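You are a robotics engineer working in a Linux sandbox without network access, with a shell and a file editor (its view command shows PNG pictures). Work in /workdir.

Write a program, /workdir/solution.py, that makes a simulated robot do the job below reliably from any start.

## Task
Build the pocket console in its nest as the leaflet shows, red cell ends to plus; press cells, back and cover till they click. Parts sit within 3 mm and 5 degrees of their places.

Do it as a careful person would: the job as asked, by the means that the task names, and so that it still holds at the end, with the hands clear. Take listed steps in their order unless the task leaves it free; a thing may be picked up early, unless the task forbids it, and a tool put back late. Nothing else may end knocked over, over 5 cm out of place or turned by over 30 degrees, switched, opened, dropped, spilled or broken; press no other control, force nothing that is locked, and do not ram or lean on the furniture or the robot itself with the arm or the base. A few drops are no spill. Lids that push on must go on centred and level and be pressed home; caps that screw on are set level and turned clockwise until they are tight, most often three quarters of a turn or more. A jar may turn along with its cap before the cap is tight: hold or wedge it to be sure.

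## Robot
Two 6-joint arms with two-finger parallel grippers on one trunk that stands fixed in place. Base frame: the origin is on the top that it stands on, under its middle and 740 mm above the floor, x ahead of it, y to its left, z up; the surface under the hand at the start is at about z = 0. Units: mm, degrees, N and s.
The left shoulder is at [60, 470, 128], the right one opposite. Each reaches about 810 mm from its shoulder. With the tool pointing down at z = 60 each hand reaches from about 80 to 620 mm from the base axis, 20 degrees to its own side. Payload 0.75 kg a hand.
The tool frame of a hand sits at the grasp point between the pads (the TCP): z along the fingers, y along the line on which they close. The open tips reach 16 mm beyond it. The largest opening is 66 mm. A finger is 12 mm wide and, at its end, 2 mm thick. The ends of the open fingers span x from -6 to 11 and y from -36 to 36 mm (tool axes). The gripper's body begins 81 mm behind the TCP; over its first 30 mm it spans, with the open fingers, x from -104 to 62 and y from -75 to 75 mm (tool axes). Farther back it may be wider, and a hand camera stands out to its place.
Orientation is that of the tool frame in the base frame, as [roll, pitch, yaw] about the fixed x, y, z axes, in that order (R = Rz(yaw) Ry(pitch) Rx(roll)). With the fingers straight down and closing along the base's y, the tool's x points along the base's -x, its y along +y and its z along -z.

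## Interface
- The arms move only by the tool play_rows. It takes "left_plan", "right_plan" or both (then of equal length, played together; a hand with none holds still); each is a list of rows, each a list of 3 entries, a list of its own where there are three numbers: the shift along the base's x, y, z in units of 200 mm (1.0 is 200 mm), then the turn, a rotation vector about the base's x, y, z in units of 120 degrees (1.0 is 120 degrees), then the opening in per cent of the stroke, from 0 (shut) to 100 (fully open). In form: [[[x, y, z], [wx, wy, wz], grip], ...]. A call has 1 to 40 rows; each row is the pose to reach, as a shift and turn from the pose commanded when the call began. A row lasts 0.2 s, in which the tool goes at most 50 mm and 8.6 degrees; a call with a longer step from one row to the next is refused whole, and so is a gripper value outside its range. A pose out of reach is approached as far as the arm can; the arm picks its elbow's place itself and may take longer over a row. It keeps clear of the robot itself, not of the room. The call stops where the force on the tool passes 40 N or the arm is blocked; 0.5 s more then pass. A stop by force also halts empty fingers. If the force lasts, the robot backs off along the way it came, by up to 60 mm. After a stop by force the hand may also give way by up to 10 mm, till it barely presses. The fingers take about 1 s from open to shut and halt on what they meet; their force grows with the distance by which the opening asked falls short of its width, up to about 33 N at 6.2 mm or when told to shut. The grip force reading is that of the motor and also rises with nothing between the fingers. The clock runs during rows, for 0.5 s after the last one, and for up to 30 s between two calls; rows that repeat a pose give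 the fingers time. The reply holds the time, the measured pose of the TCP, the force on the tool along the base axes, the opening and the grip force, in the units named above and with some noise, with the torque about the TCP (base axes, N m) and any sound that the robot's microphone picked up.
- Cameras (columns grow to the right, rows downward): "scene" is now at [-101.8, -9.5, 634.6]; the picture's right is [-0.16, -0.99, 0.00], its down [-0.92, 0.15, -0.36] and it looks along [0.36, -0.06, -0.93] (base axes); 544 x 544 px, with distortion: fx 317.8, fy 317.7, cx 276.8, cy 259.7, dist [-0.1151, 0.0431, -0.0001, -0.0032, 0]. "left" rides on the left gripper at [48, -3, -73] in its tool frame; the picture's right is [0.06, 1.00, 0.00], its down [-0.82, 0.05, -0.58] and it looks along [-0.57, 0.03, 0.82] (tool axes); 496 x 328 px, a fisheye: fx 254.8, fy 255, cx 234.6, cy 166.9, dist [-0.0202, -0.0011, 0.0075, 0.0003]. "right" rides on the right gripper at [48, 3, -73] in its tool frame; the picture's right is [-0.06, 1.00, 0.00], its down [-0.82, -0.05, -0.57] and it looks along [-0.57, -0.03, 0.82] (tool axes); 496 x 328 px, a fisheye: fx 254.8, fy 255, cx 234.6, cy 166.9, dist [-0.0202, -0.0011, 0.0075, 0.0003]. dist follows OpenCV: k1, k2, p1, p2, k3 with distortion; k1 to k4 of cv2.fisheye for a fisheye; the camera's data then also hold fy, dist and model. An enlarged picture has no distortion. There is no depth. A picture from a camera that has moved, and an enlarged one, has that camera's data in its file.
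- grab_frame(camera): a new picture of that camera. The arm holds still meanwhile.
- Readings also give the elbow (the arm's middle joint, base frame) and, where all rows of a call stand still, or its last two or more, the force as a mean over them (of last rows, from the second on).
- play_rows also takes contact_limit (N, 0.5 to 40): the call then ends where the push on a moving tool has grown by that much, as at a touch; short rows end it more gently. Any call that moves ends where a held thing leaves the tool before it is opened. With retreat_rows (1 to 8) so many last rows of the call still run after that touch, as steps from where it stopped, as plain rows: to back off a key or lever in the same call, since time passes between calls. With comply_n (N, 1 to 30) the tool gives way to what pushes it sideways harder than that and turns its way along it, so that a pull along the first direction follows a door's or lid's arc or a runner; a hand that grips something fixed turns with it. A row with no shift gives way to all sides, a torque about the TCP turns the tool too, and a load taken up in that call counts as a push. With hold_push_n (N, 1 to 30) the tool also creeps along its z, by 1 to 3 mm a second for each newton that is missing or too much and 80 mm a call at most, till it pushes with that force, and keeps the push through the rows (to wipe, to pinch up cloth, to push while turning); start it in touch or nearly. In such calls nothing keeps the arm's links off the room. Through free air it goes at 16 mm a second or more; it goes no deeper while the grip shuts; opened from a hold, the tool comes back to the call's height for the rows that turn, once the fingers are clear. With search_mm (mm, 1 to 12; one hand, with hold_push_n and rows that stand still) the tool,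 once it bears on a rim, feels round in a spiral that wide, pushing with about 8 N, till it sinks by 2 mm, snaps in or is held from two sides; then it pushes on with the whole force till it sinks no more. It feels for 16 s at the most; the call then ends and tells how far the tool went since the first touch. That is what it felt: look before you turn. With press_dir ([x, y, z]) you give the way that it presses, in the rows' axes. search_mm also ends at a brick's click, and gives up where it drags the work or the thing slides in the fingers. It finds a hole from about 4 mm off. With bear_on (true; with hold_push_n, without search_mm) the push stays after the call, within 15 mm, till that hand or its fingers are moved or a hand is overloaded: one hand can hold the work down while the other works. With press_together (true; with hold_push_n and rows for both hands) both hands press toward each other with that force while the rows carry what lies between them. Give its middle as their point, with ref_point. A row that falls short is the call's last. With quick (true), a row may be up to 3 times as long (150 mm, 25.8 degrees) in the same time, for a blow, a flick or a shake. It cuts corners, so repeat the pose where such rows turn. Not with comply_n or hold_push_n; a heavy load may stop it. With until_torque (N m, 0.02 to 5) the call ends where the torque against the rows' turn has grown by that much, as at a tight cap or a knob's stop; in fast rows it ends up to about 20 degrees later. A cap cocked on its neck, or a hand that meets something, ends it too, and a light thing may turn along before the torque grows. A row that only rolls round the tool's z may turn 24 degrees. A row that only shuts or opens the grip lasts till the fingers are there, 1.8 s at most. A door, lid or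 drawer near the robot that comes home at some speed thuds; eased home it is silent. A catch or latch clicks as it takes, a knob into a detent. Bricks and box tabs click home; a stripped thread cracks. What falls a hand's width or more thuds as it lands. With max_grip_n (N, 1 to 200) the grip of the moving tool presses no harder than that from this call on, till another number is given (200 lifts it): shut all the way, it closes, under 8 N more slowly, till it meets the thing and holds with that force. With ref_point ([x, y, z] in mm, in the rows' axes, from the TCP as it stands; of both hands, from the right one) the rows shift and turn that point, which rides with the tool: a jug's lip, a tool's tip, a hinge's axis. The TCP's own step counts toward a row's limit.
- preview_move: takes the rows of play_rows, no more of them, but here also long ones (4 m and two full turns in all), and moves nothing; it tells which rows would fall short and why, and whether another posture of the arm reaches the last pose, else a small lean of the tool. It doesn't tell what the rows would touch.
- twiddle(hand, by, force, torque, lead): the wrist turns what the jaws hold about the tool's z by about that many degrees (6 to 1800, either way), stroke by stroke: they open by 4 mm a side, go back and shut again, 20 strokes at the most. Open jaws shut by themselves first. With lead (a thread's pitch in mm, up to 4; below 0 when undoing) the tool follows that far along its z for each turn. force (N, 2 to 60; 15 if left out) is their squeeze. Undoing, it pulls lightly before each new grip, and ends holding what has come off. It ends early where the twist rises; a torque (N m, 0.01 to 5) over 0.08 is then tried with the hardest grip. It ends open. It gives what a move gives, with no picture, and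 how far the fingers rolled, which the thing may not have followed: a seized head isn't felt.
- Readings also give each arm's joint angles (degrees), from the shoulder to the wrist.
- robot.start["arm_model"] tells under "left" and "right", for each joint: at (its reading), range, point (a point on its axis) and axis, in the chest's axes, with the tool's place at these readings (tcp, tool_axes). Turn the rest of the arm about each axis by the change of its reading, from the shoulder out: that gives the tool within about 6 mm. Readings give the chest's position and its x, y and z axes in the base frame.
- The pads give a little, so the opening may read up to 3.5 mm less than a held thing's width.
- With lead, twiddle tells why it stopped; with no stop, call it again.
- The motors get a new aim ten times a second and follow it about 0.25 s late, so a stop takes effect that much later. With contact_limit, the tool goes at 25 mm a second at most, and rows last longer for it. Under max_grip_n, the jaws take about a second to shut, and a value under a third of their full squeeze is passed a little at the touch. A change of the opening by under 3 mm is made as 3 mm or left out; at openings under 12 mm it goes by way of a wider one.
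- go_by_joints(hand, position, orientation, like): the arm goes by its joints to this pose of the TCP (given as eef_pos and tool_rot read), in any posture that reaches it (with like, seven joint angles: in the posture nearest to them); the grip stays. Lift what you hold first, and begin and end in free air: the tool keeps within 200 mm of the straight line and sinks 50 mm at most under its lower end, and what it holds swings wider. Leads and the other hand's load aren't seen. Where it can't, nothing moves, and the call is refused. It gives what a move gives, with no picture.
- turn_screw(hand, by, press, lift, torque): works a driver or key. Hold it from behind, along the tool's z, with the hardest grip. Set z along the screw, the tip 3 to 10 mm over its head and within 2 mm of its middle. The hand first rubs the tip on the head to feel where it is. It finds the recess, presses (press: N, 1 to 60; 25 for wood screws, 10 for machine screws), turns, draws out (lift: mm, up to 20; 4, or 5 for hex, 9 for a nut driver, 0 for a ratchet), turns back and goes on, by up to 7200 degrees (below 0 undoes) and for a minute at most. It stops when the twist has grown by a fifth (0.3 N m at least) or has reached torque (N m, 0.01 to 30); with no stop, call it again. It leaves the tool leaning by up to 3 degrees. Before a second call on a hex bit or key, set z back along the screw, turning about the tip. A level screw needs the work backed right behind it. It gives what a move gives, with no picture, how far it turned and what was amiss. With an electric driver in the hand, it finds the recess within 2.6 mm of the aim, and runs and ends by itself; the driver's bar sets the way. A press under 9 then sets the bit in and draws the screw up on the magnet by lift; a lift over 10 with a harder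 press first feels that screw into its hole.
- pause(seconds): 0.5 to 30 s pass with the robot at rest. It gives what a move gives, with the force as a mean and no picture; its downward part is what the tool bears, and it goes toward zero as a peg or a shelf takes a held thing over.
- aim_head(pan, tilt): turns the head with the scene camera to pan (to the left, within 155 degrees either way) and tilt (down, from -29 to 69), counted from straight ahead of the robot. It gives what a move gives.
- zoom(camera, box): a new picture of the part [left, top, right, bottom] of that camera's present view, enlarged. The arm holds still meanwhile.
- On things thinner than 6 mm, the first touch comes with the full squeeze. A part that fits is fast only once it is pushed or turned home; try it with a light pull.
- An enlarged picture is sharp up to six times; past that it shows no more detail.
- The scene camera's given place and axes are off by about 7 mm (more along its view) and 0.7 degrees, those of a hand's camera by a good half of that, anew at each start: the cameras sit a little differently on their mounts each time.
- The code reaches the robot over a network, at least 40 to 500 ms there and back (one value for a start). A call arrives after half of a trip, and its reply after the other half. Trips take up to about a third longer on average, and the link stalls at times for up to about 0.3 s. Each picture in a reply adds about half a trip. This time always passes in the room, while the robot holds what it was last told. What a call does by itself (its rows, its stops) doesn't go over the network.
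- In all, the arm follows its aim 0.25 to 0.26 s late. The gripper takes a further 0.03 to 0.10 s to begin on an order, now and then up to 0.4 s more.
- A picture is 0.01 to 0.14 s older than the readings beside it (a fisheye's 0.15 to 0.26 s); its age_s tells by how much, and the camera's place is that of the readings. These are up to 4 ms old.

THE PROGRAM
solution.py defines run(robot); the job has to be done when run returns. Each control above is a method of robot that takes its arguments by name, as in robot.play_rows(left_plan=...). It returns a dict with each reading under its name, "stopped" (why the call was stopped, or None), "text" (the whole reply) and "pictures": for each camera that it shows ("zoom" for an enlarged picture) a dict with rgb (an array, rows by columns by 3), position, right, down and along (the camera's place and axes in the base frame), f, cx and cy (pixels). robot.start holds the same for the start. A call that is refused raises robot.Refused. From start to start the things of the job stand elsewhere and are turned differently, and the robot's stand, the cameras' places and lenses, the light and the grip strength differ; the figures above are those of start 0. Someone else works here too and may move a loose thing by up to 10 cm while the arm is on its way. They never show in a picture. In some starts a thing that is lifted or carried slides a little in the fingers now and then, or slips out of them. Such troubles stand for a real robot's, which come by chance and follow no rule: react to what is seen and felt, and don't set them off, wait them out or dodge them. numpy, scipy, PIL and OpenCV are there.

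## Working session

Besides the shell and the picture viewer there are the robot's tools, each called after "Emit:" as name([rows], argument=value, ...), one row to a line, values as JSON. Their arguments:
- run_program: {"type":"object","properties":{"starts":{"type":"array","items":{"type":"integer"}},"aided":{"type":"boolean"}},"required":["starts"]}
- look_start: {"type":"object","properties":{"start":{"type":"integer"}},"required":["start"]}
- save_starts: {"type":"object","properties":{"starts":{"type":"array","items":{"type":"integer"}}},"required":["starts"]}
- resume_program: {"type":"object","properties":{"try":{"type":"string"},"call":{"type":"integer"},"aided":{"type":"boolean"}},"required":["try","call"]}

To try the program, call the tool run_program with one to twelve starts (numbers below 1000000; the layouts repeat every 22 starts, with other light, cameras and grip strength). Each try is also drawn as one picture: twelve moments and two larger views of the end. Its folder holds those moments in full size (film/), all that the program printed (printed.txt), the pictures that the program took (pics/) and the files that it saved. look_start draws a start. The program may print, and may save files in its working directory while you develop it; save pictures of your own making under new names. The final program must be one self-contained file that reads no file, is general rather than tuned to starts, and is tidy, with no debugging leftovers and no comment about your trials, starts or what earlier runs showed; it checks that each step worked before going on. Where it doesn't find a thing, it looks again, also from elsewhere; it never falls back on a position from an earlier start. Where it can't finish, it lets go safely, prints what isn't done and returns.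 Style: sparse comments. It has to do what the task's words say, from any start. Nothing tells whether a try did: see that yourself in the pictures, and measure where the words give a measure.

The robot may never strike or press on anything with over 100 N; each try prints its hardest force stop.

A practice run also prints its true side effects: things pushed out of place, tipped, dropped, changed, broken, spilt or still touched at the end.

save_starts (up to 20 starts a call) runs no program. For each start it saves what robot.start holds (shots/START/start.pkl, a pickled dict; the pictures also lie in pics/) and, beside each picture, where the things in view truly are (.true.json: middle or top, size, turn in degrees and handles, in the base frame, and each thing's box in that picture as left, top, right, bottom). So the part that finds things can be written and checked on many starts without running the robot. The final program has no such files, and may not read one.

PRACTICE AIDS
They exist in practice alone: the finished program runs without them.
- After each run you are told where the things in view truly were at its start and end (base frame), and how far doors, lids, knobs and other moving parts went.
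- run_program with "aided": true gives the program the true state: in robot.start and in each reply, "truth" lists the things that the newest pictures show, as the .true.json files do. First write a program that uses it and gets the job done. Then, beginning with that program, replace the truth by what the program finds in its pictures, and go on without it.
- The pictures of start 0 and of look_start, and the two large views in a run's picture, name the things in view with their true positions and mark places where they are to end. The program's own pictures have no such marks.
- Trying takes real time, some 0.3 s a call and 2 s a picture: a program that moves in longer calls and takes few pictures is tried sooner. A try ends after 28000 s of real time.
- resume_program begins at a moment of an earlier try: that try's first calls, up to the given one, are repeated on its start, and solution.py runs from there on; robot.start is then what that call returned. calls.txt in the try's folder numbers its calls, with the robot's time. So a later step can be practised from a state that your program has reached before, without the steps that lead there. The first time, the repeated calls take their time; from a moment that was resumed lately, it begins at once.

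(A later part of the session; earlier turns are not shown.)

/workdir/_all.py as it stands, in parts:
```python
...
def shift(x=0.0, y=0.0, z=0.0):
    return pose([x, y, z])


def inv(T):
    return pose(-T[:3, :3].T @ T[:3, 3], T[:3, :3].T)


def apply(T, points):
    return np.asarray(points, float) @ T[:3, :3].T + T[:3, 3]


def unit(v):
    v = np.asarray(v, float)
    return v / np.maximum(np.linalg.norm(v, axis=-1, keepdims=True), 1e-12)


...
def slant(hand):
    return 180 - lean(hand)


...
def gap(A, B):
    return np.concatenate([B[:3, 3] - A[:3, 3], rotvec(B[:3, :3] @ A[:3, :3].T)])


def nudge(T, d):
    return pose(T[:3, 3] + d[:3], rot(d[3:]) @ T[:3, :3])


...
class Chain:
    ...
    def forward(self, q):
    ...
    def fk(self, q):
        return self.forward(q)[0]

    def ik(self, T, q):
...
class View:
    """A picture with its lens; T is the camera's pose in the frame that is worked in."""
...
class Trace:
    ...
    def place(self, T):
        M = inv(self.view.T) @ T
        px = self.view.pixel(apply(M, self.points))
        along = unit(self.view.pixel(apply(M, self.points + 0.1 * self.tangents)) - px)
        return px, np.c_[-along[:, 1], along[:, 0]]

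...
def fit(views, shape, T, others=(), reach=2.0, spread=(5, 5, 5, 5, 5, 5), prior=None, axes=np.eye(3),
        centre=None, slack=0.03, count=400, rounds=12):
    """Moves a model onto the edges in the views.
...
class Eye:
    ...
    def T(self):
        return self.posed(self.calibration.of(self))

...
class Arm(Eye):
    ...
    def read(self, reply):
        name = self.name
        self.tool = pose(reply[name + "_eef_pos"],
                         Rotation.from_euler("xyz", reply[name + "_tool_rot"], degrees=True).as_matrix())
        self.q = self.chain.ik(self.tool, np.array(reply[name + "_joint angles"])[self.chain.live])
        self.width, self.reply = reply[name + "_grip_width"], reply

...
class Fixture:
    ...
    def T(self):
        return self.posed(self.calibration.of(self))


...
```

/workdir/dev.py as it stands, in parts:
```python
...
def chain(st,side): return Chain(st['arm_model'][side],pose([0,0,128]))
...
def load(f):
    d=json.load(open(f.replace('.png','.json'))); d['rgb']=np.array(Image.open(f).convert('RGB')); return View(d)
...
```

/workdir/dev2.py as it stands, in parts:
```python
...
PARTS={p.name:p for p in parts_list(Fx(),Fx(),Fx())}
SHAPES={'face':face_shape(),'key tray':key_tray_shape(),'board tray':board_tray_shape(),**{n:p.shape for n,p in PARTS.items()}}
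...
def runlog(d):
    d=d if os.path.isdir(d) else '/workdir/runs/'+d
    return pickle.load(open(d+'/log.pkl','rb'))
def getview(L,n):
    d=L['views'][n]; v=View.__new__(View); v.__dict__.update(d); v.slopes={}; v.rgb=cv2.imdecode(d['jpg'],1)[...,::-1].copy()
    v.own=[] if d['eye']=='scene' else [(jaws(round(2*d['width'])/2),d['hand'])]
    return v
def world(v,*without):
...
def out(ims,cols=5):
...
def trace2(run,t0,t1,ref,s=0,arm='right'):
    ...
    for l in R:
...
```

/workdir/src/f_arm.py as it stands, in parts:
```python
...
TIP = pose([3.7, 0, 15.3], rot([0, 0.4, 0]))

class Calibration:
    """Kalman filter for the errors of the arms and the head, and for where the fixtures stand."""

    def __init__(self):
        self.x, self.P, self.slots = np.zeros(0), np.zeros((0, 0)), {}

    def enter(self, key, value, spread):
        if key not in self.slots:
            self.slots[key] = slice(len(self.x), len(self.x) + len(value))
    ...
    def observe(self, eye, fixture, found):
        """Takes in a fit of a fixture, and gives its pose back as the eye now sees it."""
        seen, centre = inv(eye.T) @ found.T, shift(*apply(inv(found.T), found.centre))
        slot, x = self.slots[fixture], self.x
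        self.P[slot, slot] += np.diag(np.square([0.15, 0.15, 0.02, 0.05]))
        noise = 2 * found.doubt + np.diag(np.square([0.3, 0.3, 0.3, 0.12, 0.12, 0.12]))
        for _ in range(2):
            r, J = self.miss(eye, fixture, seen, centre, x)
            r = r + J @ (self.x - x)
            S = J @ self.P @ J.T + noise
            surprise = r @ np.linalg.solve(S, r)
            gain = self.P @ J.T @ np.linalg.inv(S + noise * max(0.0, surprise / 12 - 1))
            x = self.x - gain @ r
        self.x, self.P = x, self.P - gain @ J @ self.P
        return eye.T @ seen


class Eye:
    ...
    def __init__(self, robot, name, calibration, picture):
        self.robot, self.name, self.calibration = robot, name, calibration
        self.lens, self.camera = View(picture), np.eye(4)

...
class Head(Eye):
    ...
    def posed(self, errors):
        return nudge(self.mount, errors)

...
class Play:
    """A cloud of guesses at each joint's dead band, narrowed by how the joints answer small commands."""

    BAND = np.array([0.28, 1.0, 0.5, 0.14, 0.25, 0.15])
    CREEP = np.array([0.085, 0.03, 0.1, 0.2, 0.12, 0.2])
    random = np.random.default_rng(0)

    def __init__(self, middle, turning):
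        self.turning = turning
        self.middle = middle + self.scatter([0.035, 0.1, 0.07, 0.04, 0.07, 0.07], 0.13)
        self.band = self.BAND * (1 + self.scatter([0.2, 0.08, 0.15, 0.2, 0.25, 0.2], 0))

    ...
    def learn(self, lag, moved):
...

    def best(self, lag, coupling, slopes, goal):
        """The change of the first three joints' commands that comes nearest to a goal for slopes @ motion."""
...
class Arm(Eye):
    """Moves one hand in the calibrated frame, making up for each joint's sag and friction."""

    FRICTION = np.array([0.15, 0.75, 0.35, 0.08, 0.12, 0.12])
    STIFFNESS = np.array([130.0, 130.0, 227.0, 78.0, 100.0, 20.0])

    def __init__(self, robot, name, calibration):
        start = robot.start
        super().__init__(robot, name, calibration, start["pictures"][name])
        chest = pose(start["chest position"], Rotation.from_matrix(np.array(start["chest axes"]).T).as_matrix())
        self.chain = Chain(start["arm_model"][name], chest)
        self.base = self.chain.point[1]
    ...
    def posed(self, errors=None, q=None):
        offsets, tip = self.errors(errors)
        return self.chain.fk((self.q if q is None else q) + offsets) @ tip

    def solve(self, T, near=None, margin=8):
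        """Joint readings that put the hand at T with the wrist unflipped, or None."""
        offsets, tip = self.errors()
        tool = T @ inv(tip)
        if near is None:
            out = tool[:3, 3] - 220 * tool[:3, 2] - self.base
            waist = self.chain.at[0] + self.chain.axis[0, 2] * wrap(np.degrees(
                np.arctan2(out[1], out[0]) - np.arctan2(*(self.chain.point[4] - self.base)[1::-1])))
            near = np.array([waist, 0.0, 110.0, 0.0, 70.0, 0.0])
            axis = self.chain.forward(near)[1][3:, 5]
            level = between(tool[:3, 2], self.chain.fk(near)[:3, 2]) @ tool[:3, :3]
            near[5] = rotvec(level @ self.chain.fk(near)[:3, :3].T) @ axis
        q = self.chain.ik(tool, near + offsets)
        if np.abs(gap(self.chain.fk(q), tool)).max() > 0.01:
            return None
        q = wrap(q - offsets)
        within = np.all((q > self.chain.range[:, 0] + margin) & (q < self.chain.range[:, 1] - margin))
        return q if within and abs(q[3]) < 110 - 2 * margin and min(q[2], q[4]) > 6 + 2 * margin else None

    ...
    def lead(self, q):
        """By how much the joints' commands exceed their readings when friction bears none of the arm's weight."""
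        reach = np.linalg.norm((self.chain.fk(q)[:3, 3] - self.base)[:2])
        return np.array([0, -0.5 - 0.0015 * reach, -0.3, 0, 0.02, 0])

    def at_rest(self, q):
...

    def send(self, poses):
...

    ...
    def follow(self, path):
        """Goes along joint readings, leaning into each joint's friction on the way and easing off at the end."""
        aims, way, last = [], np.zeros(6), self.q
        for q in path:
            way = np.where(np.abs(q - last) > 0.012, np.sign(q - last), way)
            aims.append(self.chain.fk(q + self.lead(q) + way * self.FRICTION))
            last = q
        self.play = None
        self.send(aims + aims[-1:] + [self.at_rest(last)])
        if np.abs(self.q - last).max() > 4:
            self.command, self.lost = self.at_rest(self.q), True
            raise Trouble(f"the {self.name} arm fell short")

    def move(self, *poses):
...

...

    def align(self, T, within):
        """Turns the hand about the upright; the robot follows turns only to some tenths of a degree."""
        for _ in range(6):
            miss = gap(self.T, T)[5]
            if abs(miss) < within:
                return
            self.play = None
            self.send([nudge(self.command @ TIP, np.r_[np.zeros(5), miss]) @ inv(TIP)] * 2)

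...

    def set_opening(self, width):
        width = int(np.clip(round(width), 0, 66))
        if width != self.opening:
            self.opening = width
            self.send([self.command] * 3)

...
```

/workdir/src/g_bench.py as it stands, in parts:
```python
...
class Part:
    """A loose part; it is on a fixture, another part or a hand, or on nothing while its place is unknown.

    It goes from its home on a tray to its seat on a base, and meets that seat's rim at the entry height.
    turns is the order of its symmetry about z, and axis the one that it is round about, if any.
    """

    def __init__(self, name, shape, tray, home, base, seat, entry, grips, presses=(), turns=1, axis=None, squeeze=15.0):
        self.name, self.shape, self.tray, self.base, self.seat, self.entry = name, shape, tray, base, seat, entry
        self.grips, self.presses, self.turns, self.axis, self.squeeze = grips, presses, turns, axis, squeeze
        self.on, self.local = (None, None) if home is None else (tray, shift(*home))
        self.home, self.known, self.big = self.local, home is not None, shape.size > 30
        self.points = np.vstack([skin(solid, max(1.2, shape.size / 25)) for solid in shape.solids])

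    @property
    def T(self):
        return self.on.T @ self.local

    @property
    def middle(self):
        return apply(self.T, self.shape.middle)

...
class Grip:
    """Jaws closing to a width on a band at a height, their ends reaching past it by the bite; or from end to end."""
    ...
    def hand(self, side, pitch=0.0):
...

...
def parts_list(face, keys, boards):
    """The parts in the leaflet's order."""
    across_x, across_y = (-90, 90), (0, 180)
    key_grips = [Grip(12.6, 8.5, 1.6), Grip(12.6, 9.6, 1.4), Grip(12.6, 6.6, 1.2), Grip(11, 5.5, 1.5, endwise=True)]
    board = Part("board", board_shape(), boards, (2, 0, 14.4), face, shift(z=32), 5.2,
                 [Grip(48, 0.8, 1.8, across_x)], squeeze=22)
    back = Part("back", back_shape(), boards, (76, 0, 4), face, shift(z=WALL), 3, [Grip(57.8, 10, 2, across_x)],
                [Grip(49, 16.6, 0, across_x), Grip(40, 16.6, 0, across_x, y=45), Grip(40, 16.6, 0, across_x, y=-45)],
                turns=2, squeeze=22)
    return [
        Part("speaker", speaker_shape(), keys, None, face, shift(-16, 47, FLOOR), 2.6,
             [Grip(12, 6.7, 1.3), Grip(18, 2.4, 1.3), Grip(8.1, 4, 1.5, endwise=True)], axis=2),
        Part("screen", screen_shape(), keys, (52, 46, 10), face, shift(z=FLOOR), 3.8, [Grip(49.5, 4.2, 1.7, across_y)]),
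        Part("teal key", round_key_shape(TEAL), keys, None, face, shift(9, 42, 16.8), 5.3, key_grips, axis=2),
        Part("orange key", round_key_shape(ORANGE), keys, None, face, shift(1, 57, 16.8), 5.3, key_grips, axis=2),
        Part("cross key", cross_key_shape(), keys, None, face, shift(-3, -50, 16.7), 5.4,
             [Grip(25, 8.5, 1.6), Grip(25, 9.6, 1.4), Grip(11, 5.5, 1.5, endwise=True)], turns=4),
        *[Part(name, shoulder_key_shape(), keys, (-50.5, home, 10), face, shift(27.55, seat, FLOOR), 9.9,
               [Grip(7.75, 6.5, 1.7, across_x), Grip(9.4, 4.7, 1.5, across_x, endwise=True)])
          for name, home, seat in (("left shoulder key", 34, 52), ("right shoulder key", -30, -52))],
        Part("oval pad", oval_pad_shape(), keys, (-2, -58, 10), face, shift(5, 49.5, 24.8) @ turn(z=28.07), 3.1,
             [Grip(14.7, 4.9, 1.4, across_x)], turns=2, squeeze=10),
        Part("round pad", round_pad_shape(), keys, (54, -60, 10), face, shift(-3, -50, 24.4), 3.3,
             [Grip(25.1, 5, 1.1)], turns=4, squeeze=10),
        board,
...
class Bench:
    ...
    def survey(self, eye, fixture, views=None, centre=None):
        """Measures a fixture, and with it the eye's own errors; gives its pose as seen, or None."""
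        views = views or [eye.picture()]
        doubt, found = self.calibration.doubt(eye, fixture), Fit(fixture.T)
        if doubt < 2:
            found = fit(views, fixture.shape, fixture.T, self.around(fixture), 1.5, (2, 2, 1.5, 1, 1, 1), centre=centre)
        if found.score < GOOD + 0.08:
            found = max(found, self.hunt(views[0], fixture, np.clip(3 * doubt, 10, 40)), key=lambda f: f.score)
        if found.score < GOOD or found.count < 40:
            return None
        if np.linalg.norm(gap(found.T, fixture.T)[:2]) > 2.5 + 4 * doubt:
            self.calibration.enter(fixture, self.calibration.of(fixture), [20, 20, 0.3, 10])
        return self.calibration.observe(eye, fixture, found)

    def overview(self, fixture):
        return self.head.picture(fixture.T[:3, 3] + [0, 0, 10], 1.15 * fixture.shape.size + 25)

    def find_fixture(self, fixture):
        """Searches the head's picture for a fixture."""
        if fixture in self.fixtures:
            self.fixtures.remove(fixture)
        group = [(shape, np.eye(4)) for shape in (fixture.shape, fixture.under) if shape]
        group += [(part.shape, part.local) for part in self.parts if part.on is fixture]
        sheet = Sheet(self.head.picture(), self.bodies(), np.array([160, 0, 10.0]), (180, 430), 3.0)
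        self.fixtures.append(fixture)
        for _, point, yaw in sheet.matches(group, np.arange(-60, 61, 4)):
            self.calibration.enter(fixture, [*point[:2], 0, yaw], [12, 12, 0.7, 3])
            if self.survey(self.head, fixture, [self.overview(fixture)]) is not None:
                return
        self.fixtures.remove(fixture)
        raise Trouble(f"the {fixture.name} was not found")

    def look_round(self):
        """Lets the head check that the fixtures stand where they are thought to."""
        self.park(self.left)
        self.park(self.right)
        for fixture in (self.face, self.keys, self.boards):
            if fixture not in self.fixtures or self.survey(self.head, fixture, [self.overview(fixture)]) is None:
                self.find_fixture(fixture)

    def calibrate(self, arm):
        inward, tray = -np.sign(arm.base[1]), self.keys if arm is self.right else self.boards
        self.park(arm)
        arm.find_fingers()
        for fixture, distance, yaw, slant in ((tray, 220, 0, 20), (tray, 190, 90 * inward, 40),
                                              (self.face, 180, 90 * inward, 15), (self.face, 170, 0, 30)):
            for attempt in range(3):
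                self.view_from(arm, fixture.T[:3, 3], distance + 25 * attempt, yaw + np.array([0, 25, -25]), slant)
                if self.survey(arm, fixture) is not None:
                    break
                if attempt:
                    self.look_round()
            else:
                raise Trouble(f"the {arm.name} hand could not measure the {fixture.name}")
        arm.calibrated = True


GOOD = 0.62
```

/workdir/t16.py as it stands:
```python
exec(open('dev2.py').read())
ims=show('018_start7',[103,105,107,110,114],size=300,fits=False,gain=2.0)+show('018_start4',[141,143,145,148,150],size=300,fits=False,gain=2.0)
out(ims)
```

View /workdir/v/a.png

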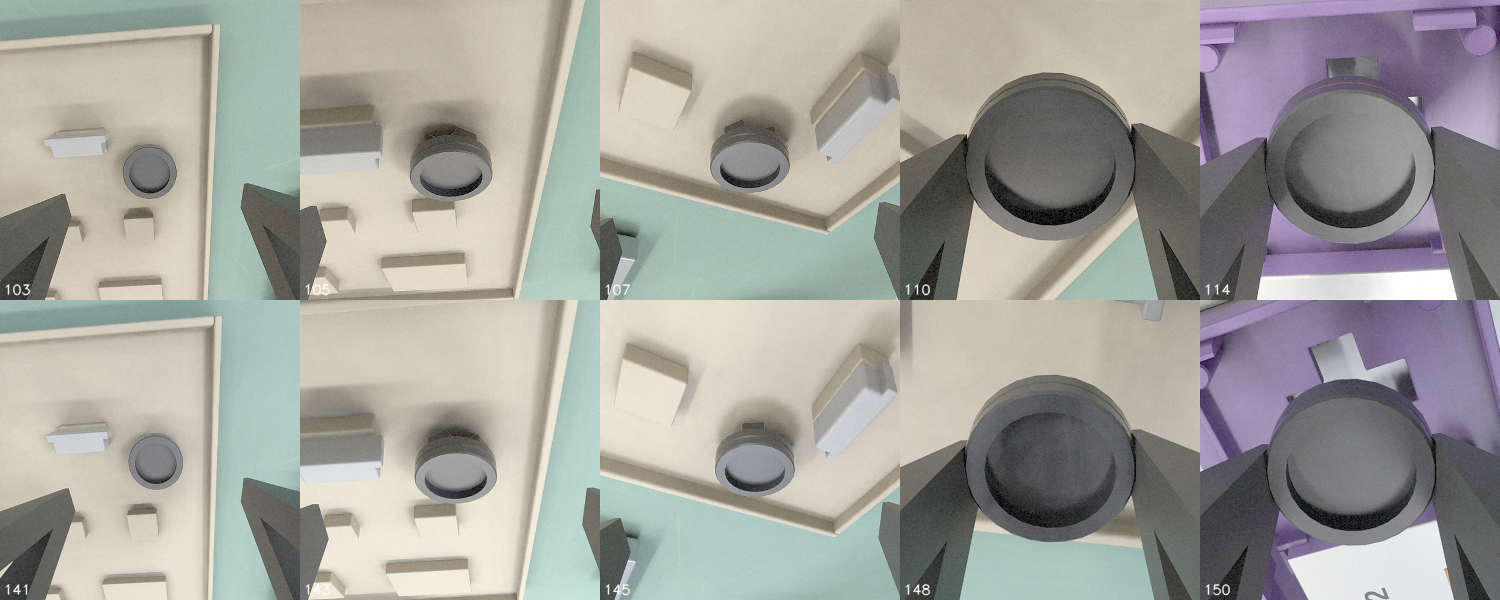

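```bash
cd /workdir && for s in 0 4 7; do echo S$s; grep -E " (sink|feel|seat|SITS) " runs/018_start$s/say.txt | sed 's/np.float64//g; s/  */ /g' | awk '$1+0>330 || /SITS/' | cut -c1-100 | grep -v "sink <1[01]" | head -40; done | head -100
```

```text
S0
 450+13 #38 sink <162.8 18.0 27.2 l171> [10] -> 0.41
 428+44 #38 seat right <-16.0 47.0 22.0 l0> [27] -> None
 SITS speaker True [ 0.36 1.14 -0.17 0.22 -0.15 0. ] [(0.96), (0.95)]
 530+13 #49 sink <176.3 -29.8 24.6 l179> [10] -> 0.26
 503+48 #49 seat right <0.0 0.0 22.0 l0> [32] -> None
 SITS screen True [ 0.52 -0.19 -0. 0.28 -0.96 0.04] [(0.81), (0.82)]
 643+15 #70 sink <186.0 13.3 23.1 l179> [12] -> 0.21
 615+51 #70 seat right <9.0 42.0 16.8 l0> [34] -> None
 SITS teal key True [-0.53 0.16 -0.11 0.48 -0.09 -0. ] [(0.71), (0.81)]
 769+5 #91 sink <178.2 28.0 24.5 l176> [4] -> 6.13
 774+23 #91 feel <178.2 28.0 24.5 l176> [18] -> <176.9 27.3 24.5 l176>
 797+13 #91 sink <176.9 27.3 24.5 l176> [10] -> 0.33
 751+67 #91 seat right <1.0 57.0 16.8 l0> [46] -> None
 SITS orange key True [ 0.21 0.63 0.18 1.42 0.12 -0. ] [(0.64), (0.84)]
S4
 SITS speaker True [-0.03 -0.16 1.22 0.05 -0.04 0. ] [(0.95), (0.95)]
 SITS screen True [-0.07 0.16 0.47 0.32 -0.36 -0.14] [(0.83), (0.81)]
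 382+5 #72 sink <181.3 12.5 23.6 l179> [4] -> 6.59
 387+9 #72 feel <181.3 12.5 23.6 l179> [7] -> <181.5 11.4 23.6 l179>
 395+11 #72 sink <181.5 11.4 23.6 l179> [9] -> 0.27
 364+52 #72 seat right <9.0 42.0 16.8 l0> [35] -> None
 SITS teal key True [-0.6 0.69 -0.17 0.69 -0.03 0. ] [(0.7), (0.82)]
 666+5 #109 sink <174.8 24.4 24.2 l177> [4] -> 5.46
 671+6 #109 feel <174.8 24.4 24.2 l177> [5] -> <174.5 24.9 24.2 l177>
 677+15 #109 sink <174.5 24.9 24.2 l177> [12] -> 0.54
 645+55 #109 seat right <1.0 57.0 16.8 l0> [34] -> None
 SITS orange key True [ 0.49 -0.54 -0.14 -1.3 -0.6 0. ] [(0.85), (0.84)]
 803+5 #130 sink <169.9 -80.2 22.4 l169> [4] -> 5.15
 808+22 #130 feel <169.9 -80.2 22.4 l169> [18] -> None
 867+6 #134 sink <169.9 -80.0 21.8 l169> [5] -> 5.19
 874+22 #134 feel <169.9 -80.0 21.8 l169> [18] -> None
 923+5 #138 sink <169.9 -80.0 21.4 l169> [4] -> 5.28
 928+22 #138 feel <169.9 -80.0 21.4 l169> [18] -> None
 764+188#138 seat right <-3.0 -50.0 16.7 l0> [138] -> !! the cross key does not go into its seat
1044+5 #152 sink <170.2 -78.7 22.8 l177> [4] -> 5.82
1049+11 #152 feel <170.2 -78.7 22.8 l177> [9] -> <170.7 -78.9 22.8 l177>
1060+17 #152 sink <170.7 -78.9 22.8 l177> [14] -> 1.11
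1102+10 #156 sink <169.1 -78.5 24.0 l173> [8] -> 3.73
1112+22 #156 feel <169.1 -78.5 24.0 l173> [18] -> None
1173+9 #160 sink <167.9 -78.2 23.9 l174> [7] -> 3.67
1182+22 #160 feel <167.9 -78.2 23.9 l174> [18] -> None
1024+182#160 seat right <-3.0 -50.0 16.7 l0> [135] -> !! the cross key does not go into its seat
1313+5 #174 sink <166.6 -79.3 24.1 l179> [4] -> 7.07
1318+22 #174 feel <166.6 -79.3 24.1 l179> [18] -> None
1286+59 #175 seat right <-3.0 -50.0 16.7 l0> [42] -> !! the face is not made out
1439+4 #186 seat right <-3.0 -50.0 16.7 l0> [1] -> !! the face is not made out
1537+4 #197 seat right <-3.0 -50.0 16.7 l0> [1] -> !! the face is not made out
1623+4 #208 seat right <-3.0 -50.0 16.7 l0> [1] -> !! the face is not made out
1715+4 #219 seat right <-3.0 -50.0 16.7 l0> [1] -> !! the face is not made out
1802+4 #230 seat right <-3.0 -50.0 16.7 l0> [1] -> !! the face is not made out
S7
 SITS speaker True [-0.35 0.37 0.05 -0.04 -0.02 -0. ] [(0.97), (0.95)]
 SITS screen True [-0.24 0.24 0.3 -0.3 -0.88 -0.05] [(0.79), (0.78)]
 SITS teal key True [-0.48 0.21 -0.02 0.39 -0.07 -0. ] [(0.75), (0.74)]
 SITS orange key True [-0.2 0.84 -0.04 0.99 -0.08 -0. ] [(0.87), (0.88)]
 464+9 #114 sink <175.2 -75.9 23.9 l177> [9] -> 1.79
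 474+1 #114 feel <175.2 -75.9 23.9 l177> [1] -> <175.6 -75.3 23.9 l177>
 475+4 #114 sink <175.6 -75.3 23.9 l177> [4] -> 0.60
 450+35 #114 seat right <-3.0 -50.0 16.7 l0> [29] -> None
 SITS cross key False [ 0.37 1.4 -1.31 1.14 1.11 0.49] [(0.31), (0.32)]
 545+4 #131 sink <175.2 -74.5 23.8 l177> [4] -> 6.26
 549+18 #131 feel <175.2 -74.5 23.8 l177> [18] -> None
 584+4 #135 sink <175.1 -74.5 24.2 l178> [4] -> 6.10
 588+18 #135 feel <175.1 -74.5 24.2 l178> [18] -> None
 628+4 #139 sink <175.0 -74.4 24.5 l178> [4] -> 5.78
 633+18 #139 feel <175.0 -74.4 24.5 l178> [18] -> None
 533+120#139 seat right <-3.0 -50.0 16.7 l0> [107] -> !! the cross key does not go into its seat
 736+4 #153 sink <175.4 -77.5 23.0 l177> [4] -> 5.72
 740+16 #153 feel <175.4 -77.5 23.0 l177> [16] -> <174.6 -75.6 23.0 l177>
 756+3 #153 sink <174.6 -75.6 23.0 l177> [3] -> 4.66
 789+5 #157 sink <176.0 -77.8 23.3 l176> [5] -> 3.39
 794+18 #157 feel <176.0 -77.8 23.3 l176> [18] -> None
 834+5 #161 sink <175.3 -77.9 22.7 l175> [5] -> 3.75
 840+18 #161 feel <175.3 -77.9 22.7 l175> [18] -> None
 723+138#161 seat right <-3.0 -50.0 16.7 l0> [125] -> !! the cross key does not go into its seat
 947+5 #175 sink <175.5 -75.6 24.0 l179> [5] -> 4.78
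 952+18 #175 feel <175.5 -75.6 24.0 l179> [18] -> None
 985+5 #179 sink <175.4 -76.0 23.9 l178> [5] -> 4.71
 990+18 #179 feel <175.4 -76.0 23.9 l178> [18] -> None
1023+5 #183 sink <175.5 -76.3 24.0 l179> [5] -> 3.73
1028+18 #183 feel <175.5 -76.3 24.0 l179> [18] -> None
 929+121#183 seat right <-3.0 -50.0 16.7 l0> [108] -> !! the cross key does not go into its seat
1137+4 #197 sink <175.0 -75.5 24.2 l180> [4] -> 5.45
1142+18 #197 feel <175.0 -75.5 24.2 l180> [18] -> None
1194+6 #201 sink <174.9 -75.5 23.6 l178> [6] -> 4.21
1200+16 #201 feel <174.9 -75.5 23.6 l178> [16] -> <175.4 -74.5 23.6 l178>
1216+4 #201 sink <175.4 -74.5 23.6 l178> [4] -> 2.68
1251+6 #205 sink <175.1 -75.5 22.9 l179> [6] -> 2.99
1257+18 #205 feel <175.1 -75.5 22.9 l179> [18] -> None
1118+161#205 seat right <-3.0 -50.0 16.7 l0> [147] -> !! the cross key does not go into its seat
1368+5 #219 sink <174.8 -76.2 23.4 l179> [5] -> 5.55
```

```bash
cd /workdir && cat > t17.py <<'E'
exec(open('dev2.py').read())
for run in ('018_start7','018_start4','018_start0'):
    L=runlog(run); calls=[l for l in L['log'] if l['kind']=='call' and l['name']=='pick']
    F={}
    for l in L['log']:
        if l['kind']=='fit' and l['name'] in PARTS and len(l['views'])==1:
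            n=l['views'][0]
            if n not in F or l['score']>F[n]['score']: F[n]=l
    for c in calls[:9]:
        ns=[n for n,l in F.items() if c['t0']<=l['t']<=c['t']+25][:4]
        if len(ns)<2: continue
        o=[]
        for n in ns:
            v=getview(L,n); l=F[n]; sh=SHAPES[l['name']]; m=shift(*sh.middle)
            if l['name']!=F[ns[0]]['name']: continue
            f=fit([v],sh,l['T'],world(v,l['name']),0.6,(5,5,5,1,1,1),slack=0.01)
            ray=unit((l['T']@m)[:3,3]-v.T[:3,3]); d=gap(l['T']@m,f.T@m)[:3]@ray
            loc=(inv(v.hand)@l['T']@m)[:3,3]; fl=(inv(v.hand)@f.T@m)[:3,3]
            o.append(f"{d:+.2f}"+('' if n==ns[0] else f" ({fl[0]:.1f},{fl[2]:.1f})"))
            if n==ns[0]: first=l['T']@m
        R=[l for l in L['log'] if l['kind']=='read' and c['t0']<=l['t']<=c['t'] and l['opening']==0]
        if not R: continue
        k=L['log'].index(R[0]) if False else None
        p=(inv(R[0]['T'])@first)[:3,3]
        print(run[-1],F[ns[0]]['name'][:8],f"at grip ({p[0]:.1f},{p[1]:.1f},{p[2]:.1f})",' | '.join(o))
E
OMP_NUM_THREADS=1 python t17.py
```

```text
7 speaker at grip (-1.4,-0.2,2.2) -0.02 | -0.23 (-0.6,1.9) | -0.27 (-0.5,1.7) | -0.17 (-0.5,1.7)
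7 screen at grip (0.2,-0.2,-1.2) -0.04 | -0.08 (0.0,-1.5) | -0.03 (0.2,-1.6) | -0.03 (0.1,-1.7)
7 teal key at grip (0.2,0.5,1.7) -0.40 | -0.23 (0.1,1.4) | -0.64 (0.4,0.9) | -0.30 (0.3,1.1)
7 orange k at grip (-0.1,0.4,2.5) -0.70 | +0.03 (0.9,2.6) | -0.45 (1.2,2.0) | -0.51 (1.3,1.8)
7 cross ke at grip (1.1,0.9,1.1) -0.31 | -0.76 (3.2,0.2)
7 cross ke at grip (-0.1,1.6,1.4) -0.47 | +0.18 (0.3,1.7) | +0.09 (0.3,1.7) | +0.13 (0.3,1.8)
7 cross ke at grip (1.4,-0.4,1.5) -0.20 | +0.03 (2.7,1.6) | +0.12 (2.6,1.8) | +0.27 (2.4,2.0)
7 cross ke at grip (-0.8,0.4,1.0) -0.27 | +0.11 (0.9,1.2) | -0.16 (-0.1,0.7) | +0.29 (-0.5,1.2)
7 cross ke at grip (0.9,0.1,1.5) -0.09 | +0.09 (1.8,1.7) | +0.01 (1.8,1.7) | +0.94 (1.1,2.6)
4 speaker at grip (0.4,0.2,1.2) +0.38 | +0.07 (0.1,1.3) | -0.11 (0.2,1.1) | -0.22 (0.3,0.9)
4 screen at grip (0.3,0.1,-1.0) +0.07 | -0.05 (0.2,-1.2) | -0.04 (0.2,-1.3) | -0.03 (0.2,-1.4)
4 teal key at grip (-1.8,-0.5,-0.5) -0.72 | -0.60 (-1.6,-1.3)
4 teal key at grip (0.3,1.3,1.2) -0.87 | +0.47 (-0.1,1.7) | -0.88 (0.7,0.2) | +0.71 (0.7,1.9)
4 orange k at grip (0.5,-1.4,2.5) -0.90 | -0.57 (3.1,1.9) | -0.82 (3.1,1.4) | -0.64 (3.1,1.4)
4 cross ke at grip (-0.5,0.2,1.5) +0.29 | -0.56 (-0.1,0.6) | -0.74 (0.4,-0.1) | -0.11 (-0.1,0.5)
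4 cross ke at grip (0.7,0.2,1.3) -0.21 | -0.28 (1.5,0.9) | -0.28 (1.5,0.7) | +0.09 (1.3,1.1)
0 speaker at grip (0.0,0.4,1.3) +0.24 | +0.21 (1.9,1.6) | +0.10 (1.9,1.5) | +0.02 (1.9,1.5)
0 screen at grip (-0.1,-0.3,-1.0) -0.04 | +0.03 (-0.6,-0.9) | -0.03 (-0.6,-1.0) | -0.03 (-0.6,-1.1)
0 teal key at grip (-0.7,-0.1,0.7) -1.52 | +0.12 (1.4,0.9) | -0.26 (1.6,0.5) | -0.24 (1.6,0.4)
0 orange k at grip (-0.1,-0.2,3.0) -1.10 | -0.79 (1.4,2.1) | -0.92 (1.6,1.7) | -0.71 (1.6,1.6)
```

```bash
cd /workdir && cat > t18.py <<'E'
exec(open('dev2.py').read())
trace2('018_start4',374,410,[181.3,12.5,23.6],4)
print(); trace2('018_start0',762,780,[178.2,28.0,24.5],0)
E
OMP_NUM_THREADS=1 python t18.py
```

```text
375 [-1.56 -1.11  8.51] lag [-0.04  0.32  0.13  0.07  0.02] rot [0. 0. 0.] f [ 3 10  3] 11.8 15.2
376 [-0.32 -0.79  8.2 ] lag [-0.33  0.61  0.08  0.16 -0.09] rot [ 0.1 -0.1 -0. ] f [-1  1  2] 11.8 14.8
378 [ 0.9  -0.24  7.78] lag [-0.24  0.77  0.03  0.11 -0.01] rot [ 0.3 -0.1 -0. ] f [-1 -1  3] 11.8 15.1
379 [-0.7   0.36  7.78] lag [-0.02  0.65  0.3   0.1  -0.16] rot [ 0.3 -0.1  0.1] f [2 2 4] 11.8 14.7
380 [ 0.7  -0.44  7.18] lag [-0.19  0.61  0.12  0.11  0.06] rot [ 0.3 -0.1 -0. ] f [0 6 4] 11.8 14.6
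382 [ 0.2  -0.24  6.88] lag [ 0.05  0.79  0.06  0.1  -0.06] rot [ 0.3 -0.1 -0. ] f [2 1 3] 11.8 14.3
383 [0.23 0.09 6.67] lag [-0.05  0.77  0.33  0.18 -0.18] rot [ 0.4 -0.2 -0. ] f [2 8 8] 11.8 14.6
384 [0.03 0.42 6.77] lag [-0.06  0.82  0.55  0.15 -0.36] rot [ 0.5 -0.2 -0. ] f [ 0 -4  6] 11.8 14.2
385 [0.03 0.39 6.67] lag [-0.14  0.73  0.85  0.18 -0.67] rot [ 0.4 -0.2 -0. ] f [1 5 9] 11.8 14.9
387 [0.13 0.29 6.57] lag [-0.13  0.74  0.91  0.18 -0.74] rot [ 0.4 -0.2 -0. ] f [ 1  5 10] 11.8 15.4
388 [0.13 0.32 6.47] lag [-0.17  0.92  0.24  0.16 -0.15] rot [ 0.5 -0.2 -0. ] f [-1 -7  5] 11.8 14.9
389 [0.13 0.29 6.47] lag [ 0.01  0.9   0.36  0.18 -0.35] rot [ 0.4 -0.2 -0. ] f [ 0 -4  6] 11.8 14.9
390 [0.13 0.29 6.47] lag [ 0.12  0.72  0.3   0.17 -0.11] rot [ 0.4 -0.2 -0. ] f [ 1 -3  4] 11.8 15.2
392 [0.13 0.29 6.47] lag [ 0.09  0.57  0.47  0.18 -0.13] rot [ 0.4 -0.2 -0. ] f [ 0 -5  2] 11.8 14.5
393 [-0.45 -1.84  6.4 ] lag [-0.08  0.09  0.36  0.1  -0.08] rot [-0.1 -0.  -0. ] f [ 0 -1 -1] 11.8 14.8
394 [ 0.29 -0.99  6.18] lag [-0.25  0.75  0.42  0.16 -0.58] rot [ 0.1 -0.1 -0. ] f [-1 -1  4] 11.8 15.1
395 [ 0.19 -1.09  5.18] lag [-0.22  0.84  0.25  0.16 -0.5 ] rot [ 0.1 -0.1 -0. ] f [-1 -3  3] 11.8 14.8
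397 [ 0.2  -1.09  4.98] lag [-0.1   0.52  0.43  0.15 -0.36] rot [ 0.1 -0.1 -0. ] f [1 3 4] 11.8 14.8
398 [ 0.4  -0.79  4.48] lag [-0.08  0.48  0.73  0.15 -0.62] rot [ 0.1 -0.1 -0. ] f [2 8 4] 11.8 14.8
399 [ 0.3  -0.79  4.08] lag [-0.06  0.45  0.83  0.15 -0.68] rot [ 0.1 -0.1 -0. ] f [1 6 4] 11.8 14.6
400 [ 0.21 -1.36  2.18] lag [-0.05  0.52  0.54  0.13 -0.37] rot [ 0.2 -0.1 -0. ] f [3 9 4] 11.8 14.9
401 [ 0.35 -0.61  1.36] lag [-0.09  0.67  0.73  0.18 -0.49] rot [ 0.4 -0.2 -0. ] f [2 9 9] 11.8 14.7
403 [ 0.35 -0.61  1.36] lag [-0.11  0.67  0.9   0.18 -0.65] rot [ 0.4 -0.2 -0. ] f [1 5 9] 11.8 14.7
404 [ 0.35 -0.48  1.06] lag [-0.11  0.68  0.98  0.16 -0.65] rot [ 0.5 -0.2 -0. ] f [ 2 12 12] 11.8 14.5
405 [ 0.36 -0.45  0.86] lag [-0.06  0.71  1.04  0.13 -0.65] rot [ 0.6 -0.2 -0. ] f [ 4 12 11] 11.8 14.9
406 [ 0.46 -0.12  0.25] lag [-0.08  0.66  1.19  0.11 -0.65] rot [ 0.7 -0.2 -0. ] f [ 4 14 12] 11.8 14.8
408 [ 0.46 -0.12  0.25] lag [-0.1   0.74  0.58  0.11 -0.12] rot [ 0.7 -0.2 -0. ] f [1 1 6] 11.8 14.9
410 [ 0.49 -0.13  0.35] lag [-0.14  0.77  0.56  0.21 -0.1 ] rot [ 0.7 -0.3  0.1] f [0 1 1] 15.8 0.0

762 [-0.13 -0.44  9.77] lag [ 0.14  0.04  0.58 -0.   -0.44] rot [0. 0. 0.] f [ 4 10  4] 11.3 15.5
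765 [ 0.39 -0.48  8.18] lag [-0.11  0.33  0.26 -0.01 -0.21] rot [ 0.2 -0.   0.1] f [2 7 4] 11.3 14.9
766 [-0.4   1.01  7.49] lag [ 0.07  0.43  0.68 -0.01 -0.45] rot [ 0.5 -0.1  0.1] f [2 4 5] 11.3 15.2
767 [-0.22  0.36  6.88] lag [-0.19 -0.15  0.71 -0.03 -0.06] rot [ 0.3 -0.1  0. ] f [1 4 0] 11.3 15.3
769 [-0.24  0.16  6.68] lag [-0.13  0.02  0.53 -0.13 -0.06] rot [ 0.3  0.  -0. ] f [-2 -4 -1] 11.3 15.4
770 [ 0.28 -0.04  6.58] lag [-0.06  0.33  0.79 -0.11 -0.64] rot [0.3 0.  0.1] f [0 0 3] 11.3 15.5
771 [0.69 0.52 6.09] lag [ 0.15  0.41  0.91 -0.11 -0.65] rot [ 0.5 -0.  -0. ] f [3 8 8] 11.3 15.5
772 [0.79 0.42 6.09] lag [ 0.23  0.36  1.09 -0.11 -0.78] rot [ 0.5 -0.  -0. ] f [ 5 14 12] 11.3 15.5
774 [0.69 0.42 6.09] lag [ 0.3   0.32  1.26 -0.1  -0.92] rot [ 0.5 -0.  -0. ] f [ 5 15 12] 11.3 14.5
775 [0.72 0.44 6.1 ] lag [ 0.13  0.52  0.63 -0.02 -0.38] rot [ 0.6 -0.1  0. ] f [1 1 6] 11.3 15.4
776 [0.72 0.44 6.1 ] lag [ 0.26  0.53  0.74 -0.01 -0.51] rot [ 0.6 -0.1  0. ] f [2 3 7] 11.3 14.6
778 [0.72 0.44 6.1 ] lag [ 0.33  0.41  0.8  -0.01 -0.46] rot [ 0.6 -0.1  0. ] f [1 1 6] 11.3 14.8
779 [0.51 0.22 5.99] lag [ 0.3  -0.19  0.88 -0.01 -0.03] rot [ 0.5 -0.1  0. ] f [1 3 2] 11.3 14.9
```

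```bash
cd /workdir && mkdir -p snap/c5 && cp -r src exp snap/c5/ && python - <<'E'
import re
p='src/f_arm.py'; s=open(p).read()
def rep(a,b):
    global s
    assert s.count(a)==1,(s.count(a),a); s=s.replace(a,b)
rep('''        """Takes in a fit of a fixture, and gives its pose back as the eye now sees it."""''',
    '''        """Takes in a fit of a fixture; what the errors do not explain becomes the eye's trim for that place."""''')
rep('''        slot, x = self.slots[fixture], self.x
''','''        slot, x, eye.trim = self.slots[fixture], self.x, np.zeros(3)
''')
rep('''        return eye.T @ seen

''','''        eye.trim = self.miss(eye, fixture, seen, centre, x)[0][:3]

''')
rep("self.lens, self.camera = View(picture), np.eye(4)","self.lens, self.camera, self.trim = View(picture), np.eye(4), np.zeros(3)")
rep("return nudge(self.mount, errors)","return shift(*self.trim) @ nudge(self.mount, errors)")
rep("return self.chain.fk((self.q if q is None else q) + offsets) @ tip","return shift(*self.trim) @ self.chain.fk((self.q if q is None else q) + offsets) @ tip")
rep("tool = T @ inv(tip)","tool = shift(*-self.trim) @ T @ inv(tip)")
rep("BAND = np.array([0.28, 1.0,","BAND = np.array([0.28, 1.05,")
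rep("FRICTION = np.array([0.15, 0.75, 0.35,","FRICTION = np.array([0.2, 1.0, 0.38,")
rep("-0.5 - 0.0015 * reach","-0.5 - 0.0017 * reach")
rep("self.send(aims + aims[-1:] + [self.at_rest(last)])","self.send(aims + aims[-1:] + [self.chain.fk(last + self.lead(last) + way * self.FRICTION * [0, 0.6, 0, 0, 0, 0])])")
a=s.index("    def align(self, T, within):"); b=s.index("    def set_opening(self")
s=s[:a]+'''    def wind(self, force):
        """How far the joints' commands must lead for the fingertips to exert a force."""
        return np.degrees(np.degrees(force @ self.slopes()[:3])) / 1000 / self.STIFFNESS

    def left(self, T):
        """The shift of the load, or of the empty fingertips, that is left till the hand is at T."""
        point = self.load.local if self.load else np.eye(4)
        return gap(self.T @ point, T @ point)[:3]

    def align(self, T, within):
        """Turns the hand like T; the robot follows turns only to some tenths of a degree."""
        for _ in range(5):
            miss = gap(self.T, T)[3:]
            if abs(miss[2]) < within and np.linalg.norm(miss[:2]) < within + 0.6:
                return
            self.play = None
            self.send([nudge(self.command @ TIP, np.r_[np.zeros(3), miss]) @ inv(TIP)] * 2)

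    def step(self, move, T, force=np.zeros(3), least=-np.inf):
        """Shifts the fingertips a little, turned like T; learns from it if they made the least share of the move."""
        before, slopes, wind = self.q, self.slopes(), self.wind(force)
        aim = self.chain.ik(self.command, before)
        rates = np.linalg.inv(self.chain.forward(aim)[1])
        self.play = self.play or Play(self.lead(before), rates[:, 3:])
        shifting = np.linalg.inv(rates[:3, :3])
        weights = np.r_[1, 1, 0.65, np.full(3, 0.1 + (self.load.shape.size / 200 if self.load else 0))]
        goal = np.r_[move, np.clip(gap(self.T, T)[3:], -1, 1)]
        change = self.play.best(aim - before - wind, rates[:, :3] @ shifting, weights[:, None] * slopes, weights * goal)
        self.send([shift(*shifting @ change) @ self.command] * 2)
        if slopes[:3] @ (self.q - before) @ move / (move @ move + 1e-6) > least:
            self.play.learn(self.chain.ik(self.command, before) - before - wind, self.q - before)

    def creep(self, T, within=(0.4, 0.7), pace=3.0, tries=14):
        """Steps to T through free air, keeping to the line of approach."""
        axis = approach(T)
        for _ in range(tries):
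            left = self.left(T)
            along, across = left @ axis, left - (left @ axis) * axis
            if np.linalg.norm(across) < within[0] and abs(along) < within[1]:
                break
            on = np.clip(0.75 * along, -pace, pace) * np.clip(2 - np.linalg.norm(across) / (within[0] + 0.6), 0, 1)
            self.step(np.clip(across, -4, 4) + on * axis, T)

    def guide(self, T, bound=0.0, pace=1.5):
        """Goes to T along the line of approach, unless something stops the hand; gives the way that is left.

        Over the last stretch, as long as bound, the hand gives way to what guides it from the sides.
        """
        axis = approach(T) * np.sign(self.left(T) @ approach(T))
        force, along = 0.0, self.left(T) @ axis
        while along > 0.3 and force < 2.5:
            free, before = along > bound, along
            across = np.clip(self.left(T) - along * axis, *np.array([-1, 1]) * (1.0 if free else 0.3))
            self.step(across + min(along + 0.3, pace) * axis, T, force * axis, 0.3 if free else np.inf)
            along = self.left(T) @ axis
            force = force + 0.7 if before - along < 0.3 else max(0.0, force - 0.4 * (before - along))
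        self.step(np.zeros(3), T, least=np.inf)
        return self.left(T) @ axis

    def push(self, force):
        """Winds the joints up so that the fingertips press straight down with so many newtons more."""
        aim, n = self.chain.ik(self.command, self.q), 2 + int(abs(force) / 4)
        self.send([self.chain.fk(aim + self.wind([0, 0, -force * (k + 1) / n])) for k in range(n)])

'''+s[b:]
rep('''class Calibration:''','''def approach(hand):
    """The way in which a hand comes up to its work."""
    return hand[:3, 2] if slant(hand) > 28 else np.array([0, 0, -1.0])


class Calibration:''')
open(p,'w').write(s)

p='src/g_bench.py'; s=open(p).read()
rep('''        """Measures a fixture, and with it the eye's own errors; gives its pose as seen, or None."""''','''        """Measures a fixture, and with it the eye's own errors; tells whether it was made out."""''')
rep('''        if found.score < GOOD or found.count < 40:
            return None
''','''        if found.score < GOOD or found.count < 40:
            return False
''')
rep("        return self.calibration.observe(eye, fixture, found)\n","        self.calibration.observe(eye, fixture, found)\n        return True\n")
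rep("if self.survey(self.head, fixture, [self.overview(fixture)]) is not None:","if self.survey(self.head, fixture, [self.overview(fixture)]):")
rep("or self.survey(self.head, fixture, [self.overview(fixture)]) is None:","or not self.survey(self.head, fixture, [self.overview(fixture)]):")
rep("if self.survey(arm, fixture) is not None:","if self.survey(arm, fixture):")
rep('''    turns is the order of its symmetry about z, and axis the one that it is round about, if any.
    """

    def __init__(self, name, shape, tray, home, base, seat, entry, grips, presses=(), turns=1, axis=None, squeeze=15.0):
        self.name, self.shape, self.tray, self.base, self.seat, self.entry = name, shape, tray, base, seat, entry
        self.grips, self.presses, self.turns, self.axis, self.squeeze = grips, presses, turns, axis, squeeze
''','''    turns is the order of its symmetry about z, and axis the one that it is round about, if any.
    pitch is the hand's lean at which its camera sees enough of the part.
    """

    def __init__(self, name, shape, tray, home, base, seat, entry, grips, presses=(), turns=1, axis=None, pitch=0,
                 squeeze=24.0):
        self.name, self.shape, self.tray, self.base, self.seat, self.entry = name, shape, tray, base, seat, entry
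        self.grips, self.presses, self.turns, self.axis = grips, presses, turns, axis
        self.pitch, self.squeeze = pitch, squeeze
''')
s=s.replace(", squeeze=22)",")").replace("turns=2, squeeze=22","turns=2")
rep("[Grip(25, 8.5, 1.6), Grip(25, 9.6, 1.4), Grip(11, 5.5, 1.5, endwise=True)], turns=4)","[Grip(25, 9.2, 1.5), Grip(25, 8.2, 1.6), Grip(11, 5.5, 1.5, endwise=True)], turns=4, pitch=-20)")
open(p,'w').write(s)
E
cat > t19.py <<'E'
exec(open('dev2.py').read())
g=Grip(25,9.2,1.5)
for p in (20,-20):
    H=g.hand(0,p); cam=apply(H,[44,0,-88]); print(p,cam,np.degrees(np.arctan2(np.hypot(*cam[:2]),cam[2]-5)))
E
python t19.py; grep -n "squeeze" src/g_bench.py
```

```text
20 [-11.76   0.   105.53] 6.6729595050672845
-20 [-70.93   0.    75.43] 45.201309425875806
29:                 squeeze=24.0):
32:        self.pitch, self.squeeze = pitch, squeeze
92:             [Grip(14.7, 4.9, 1.4, across_x)], turns=2, squeeze=10),
94:             [Grip(25.1, 5, 1.1)], turns=4, squeeze=10),
```

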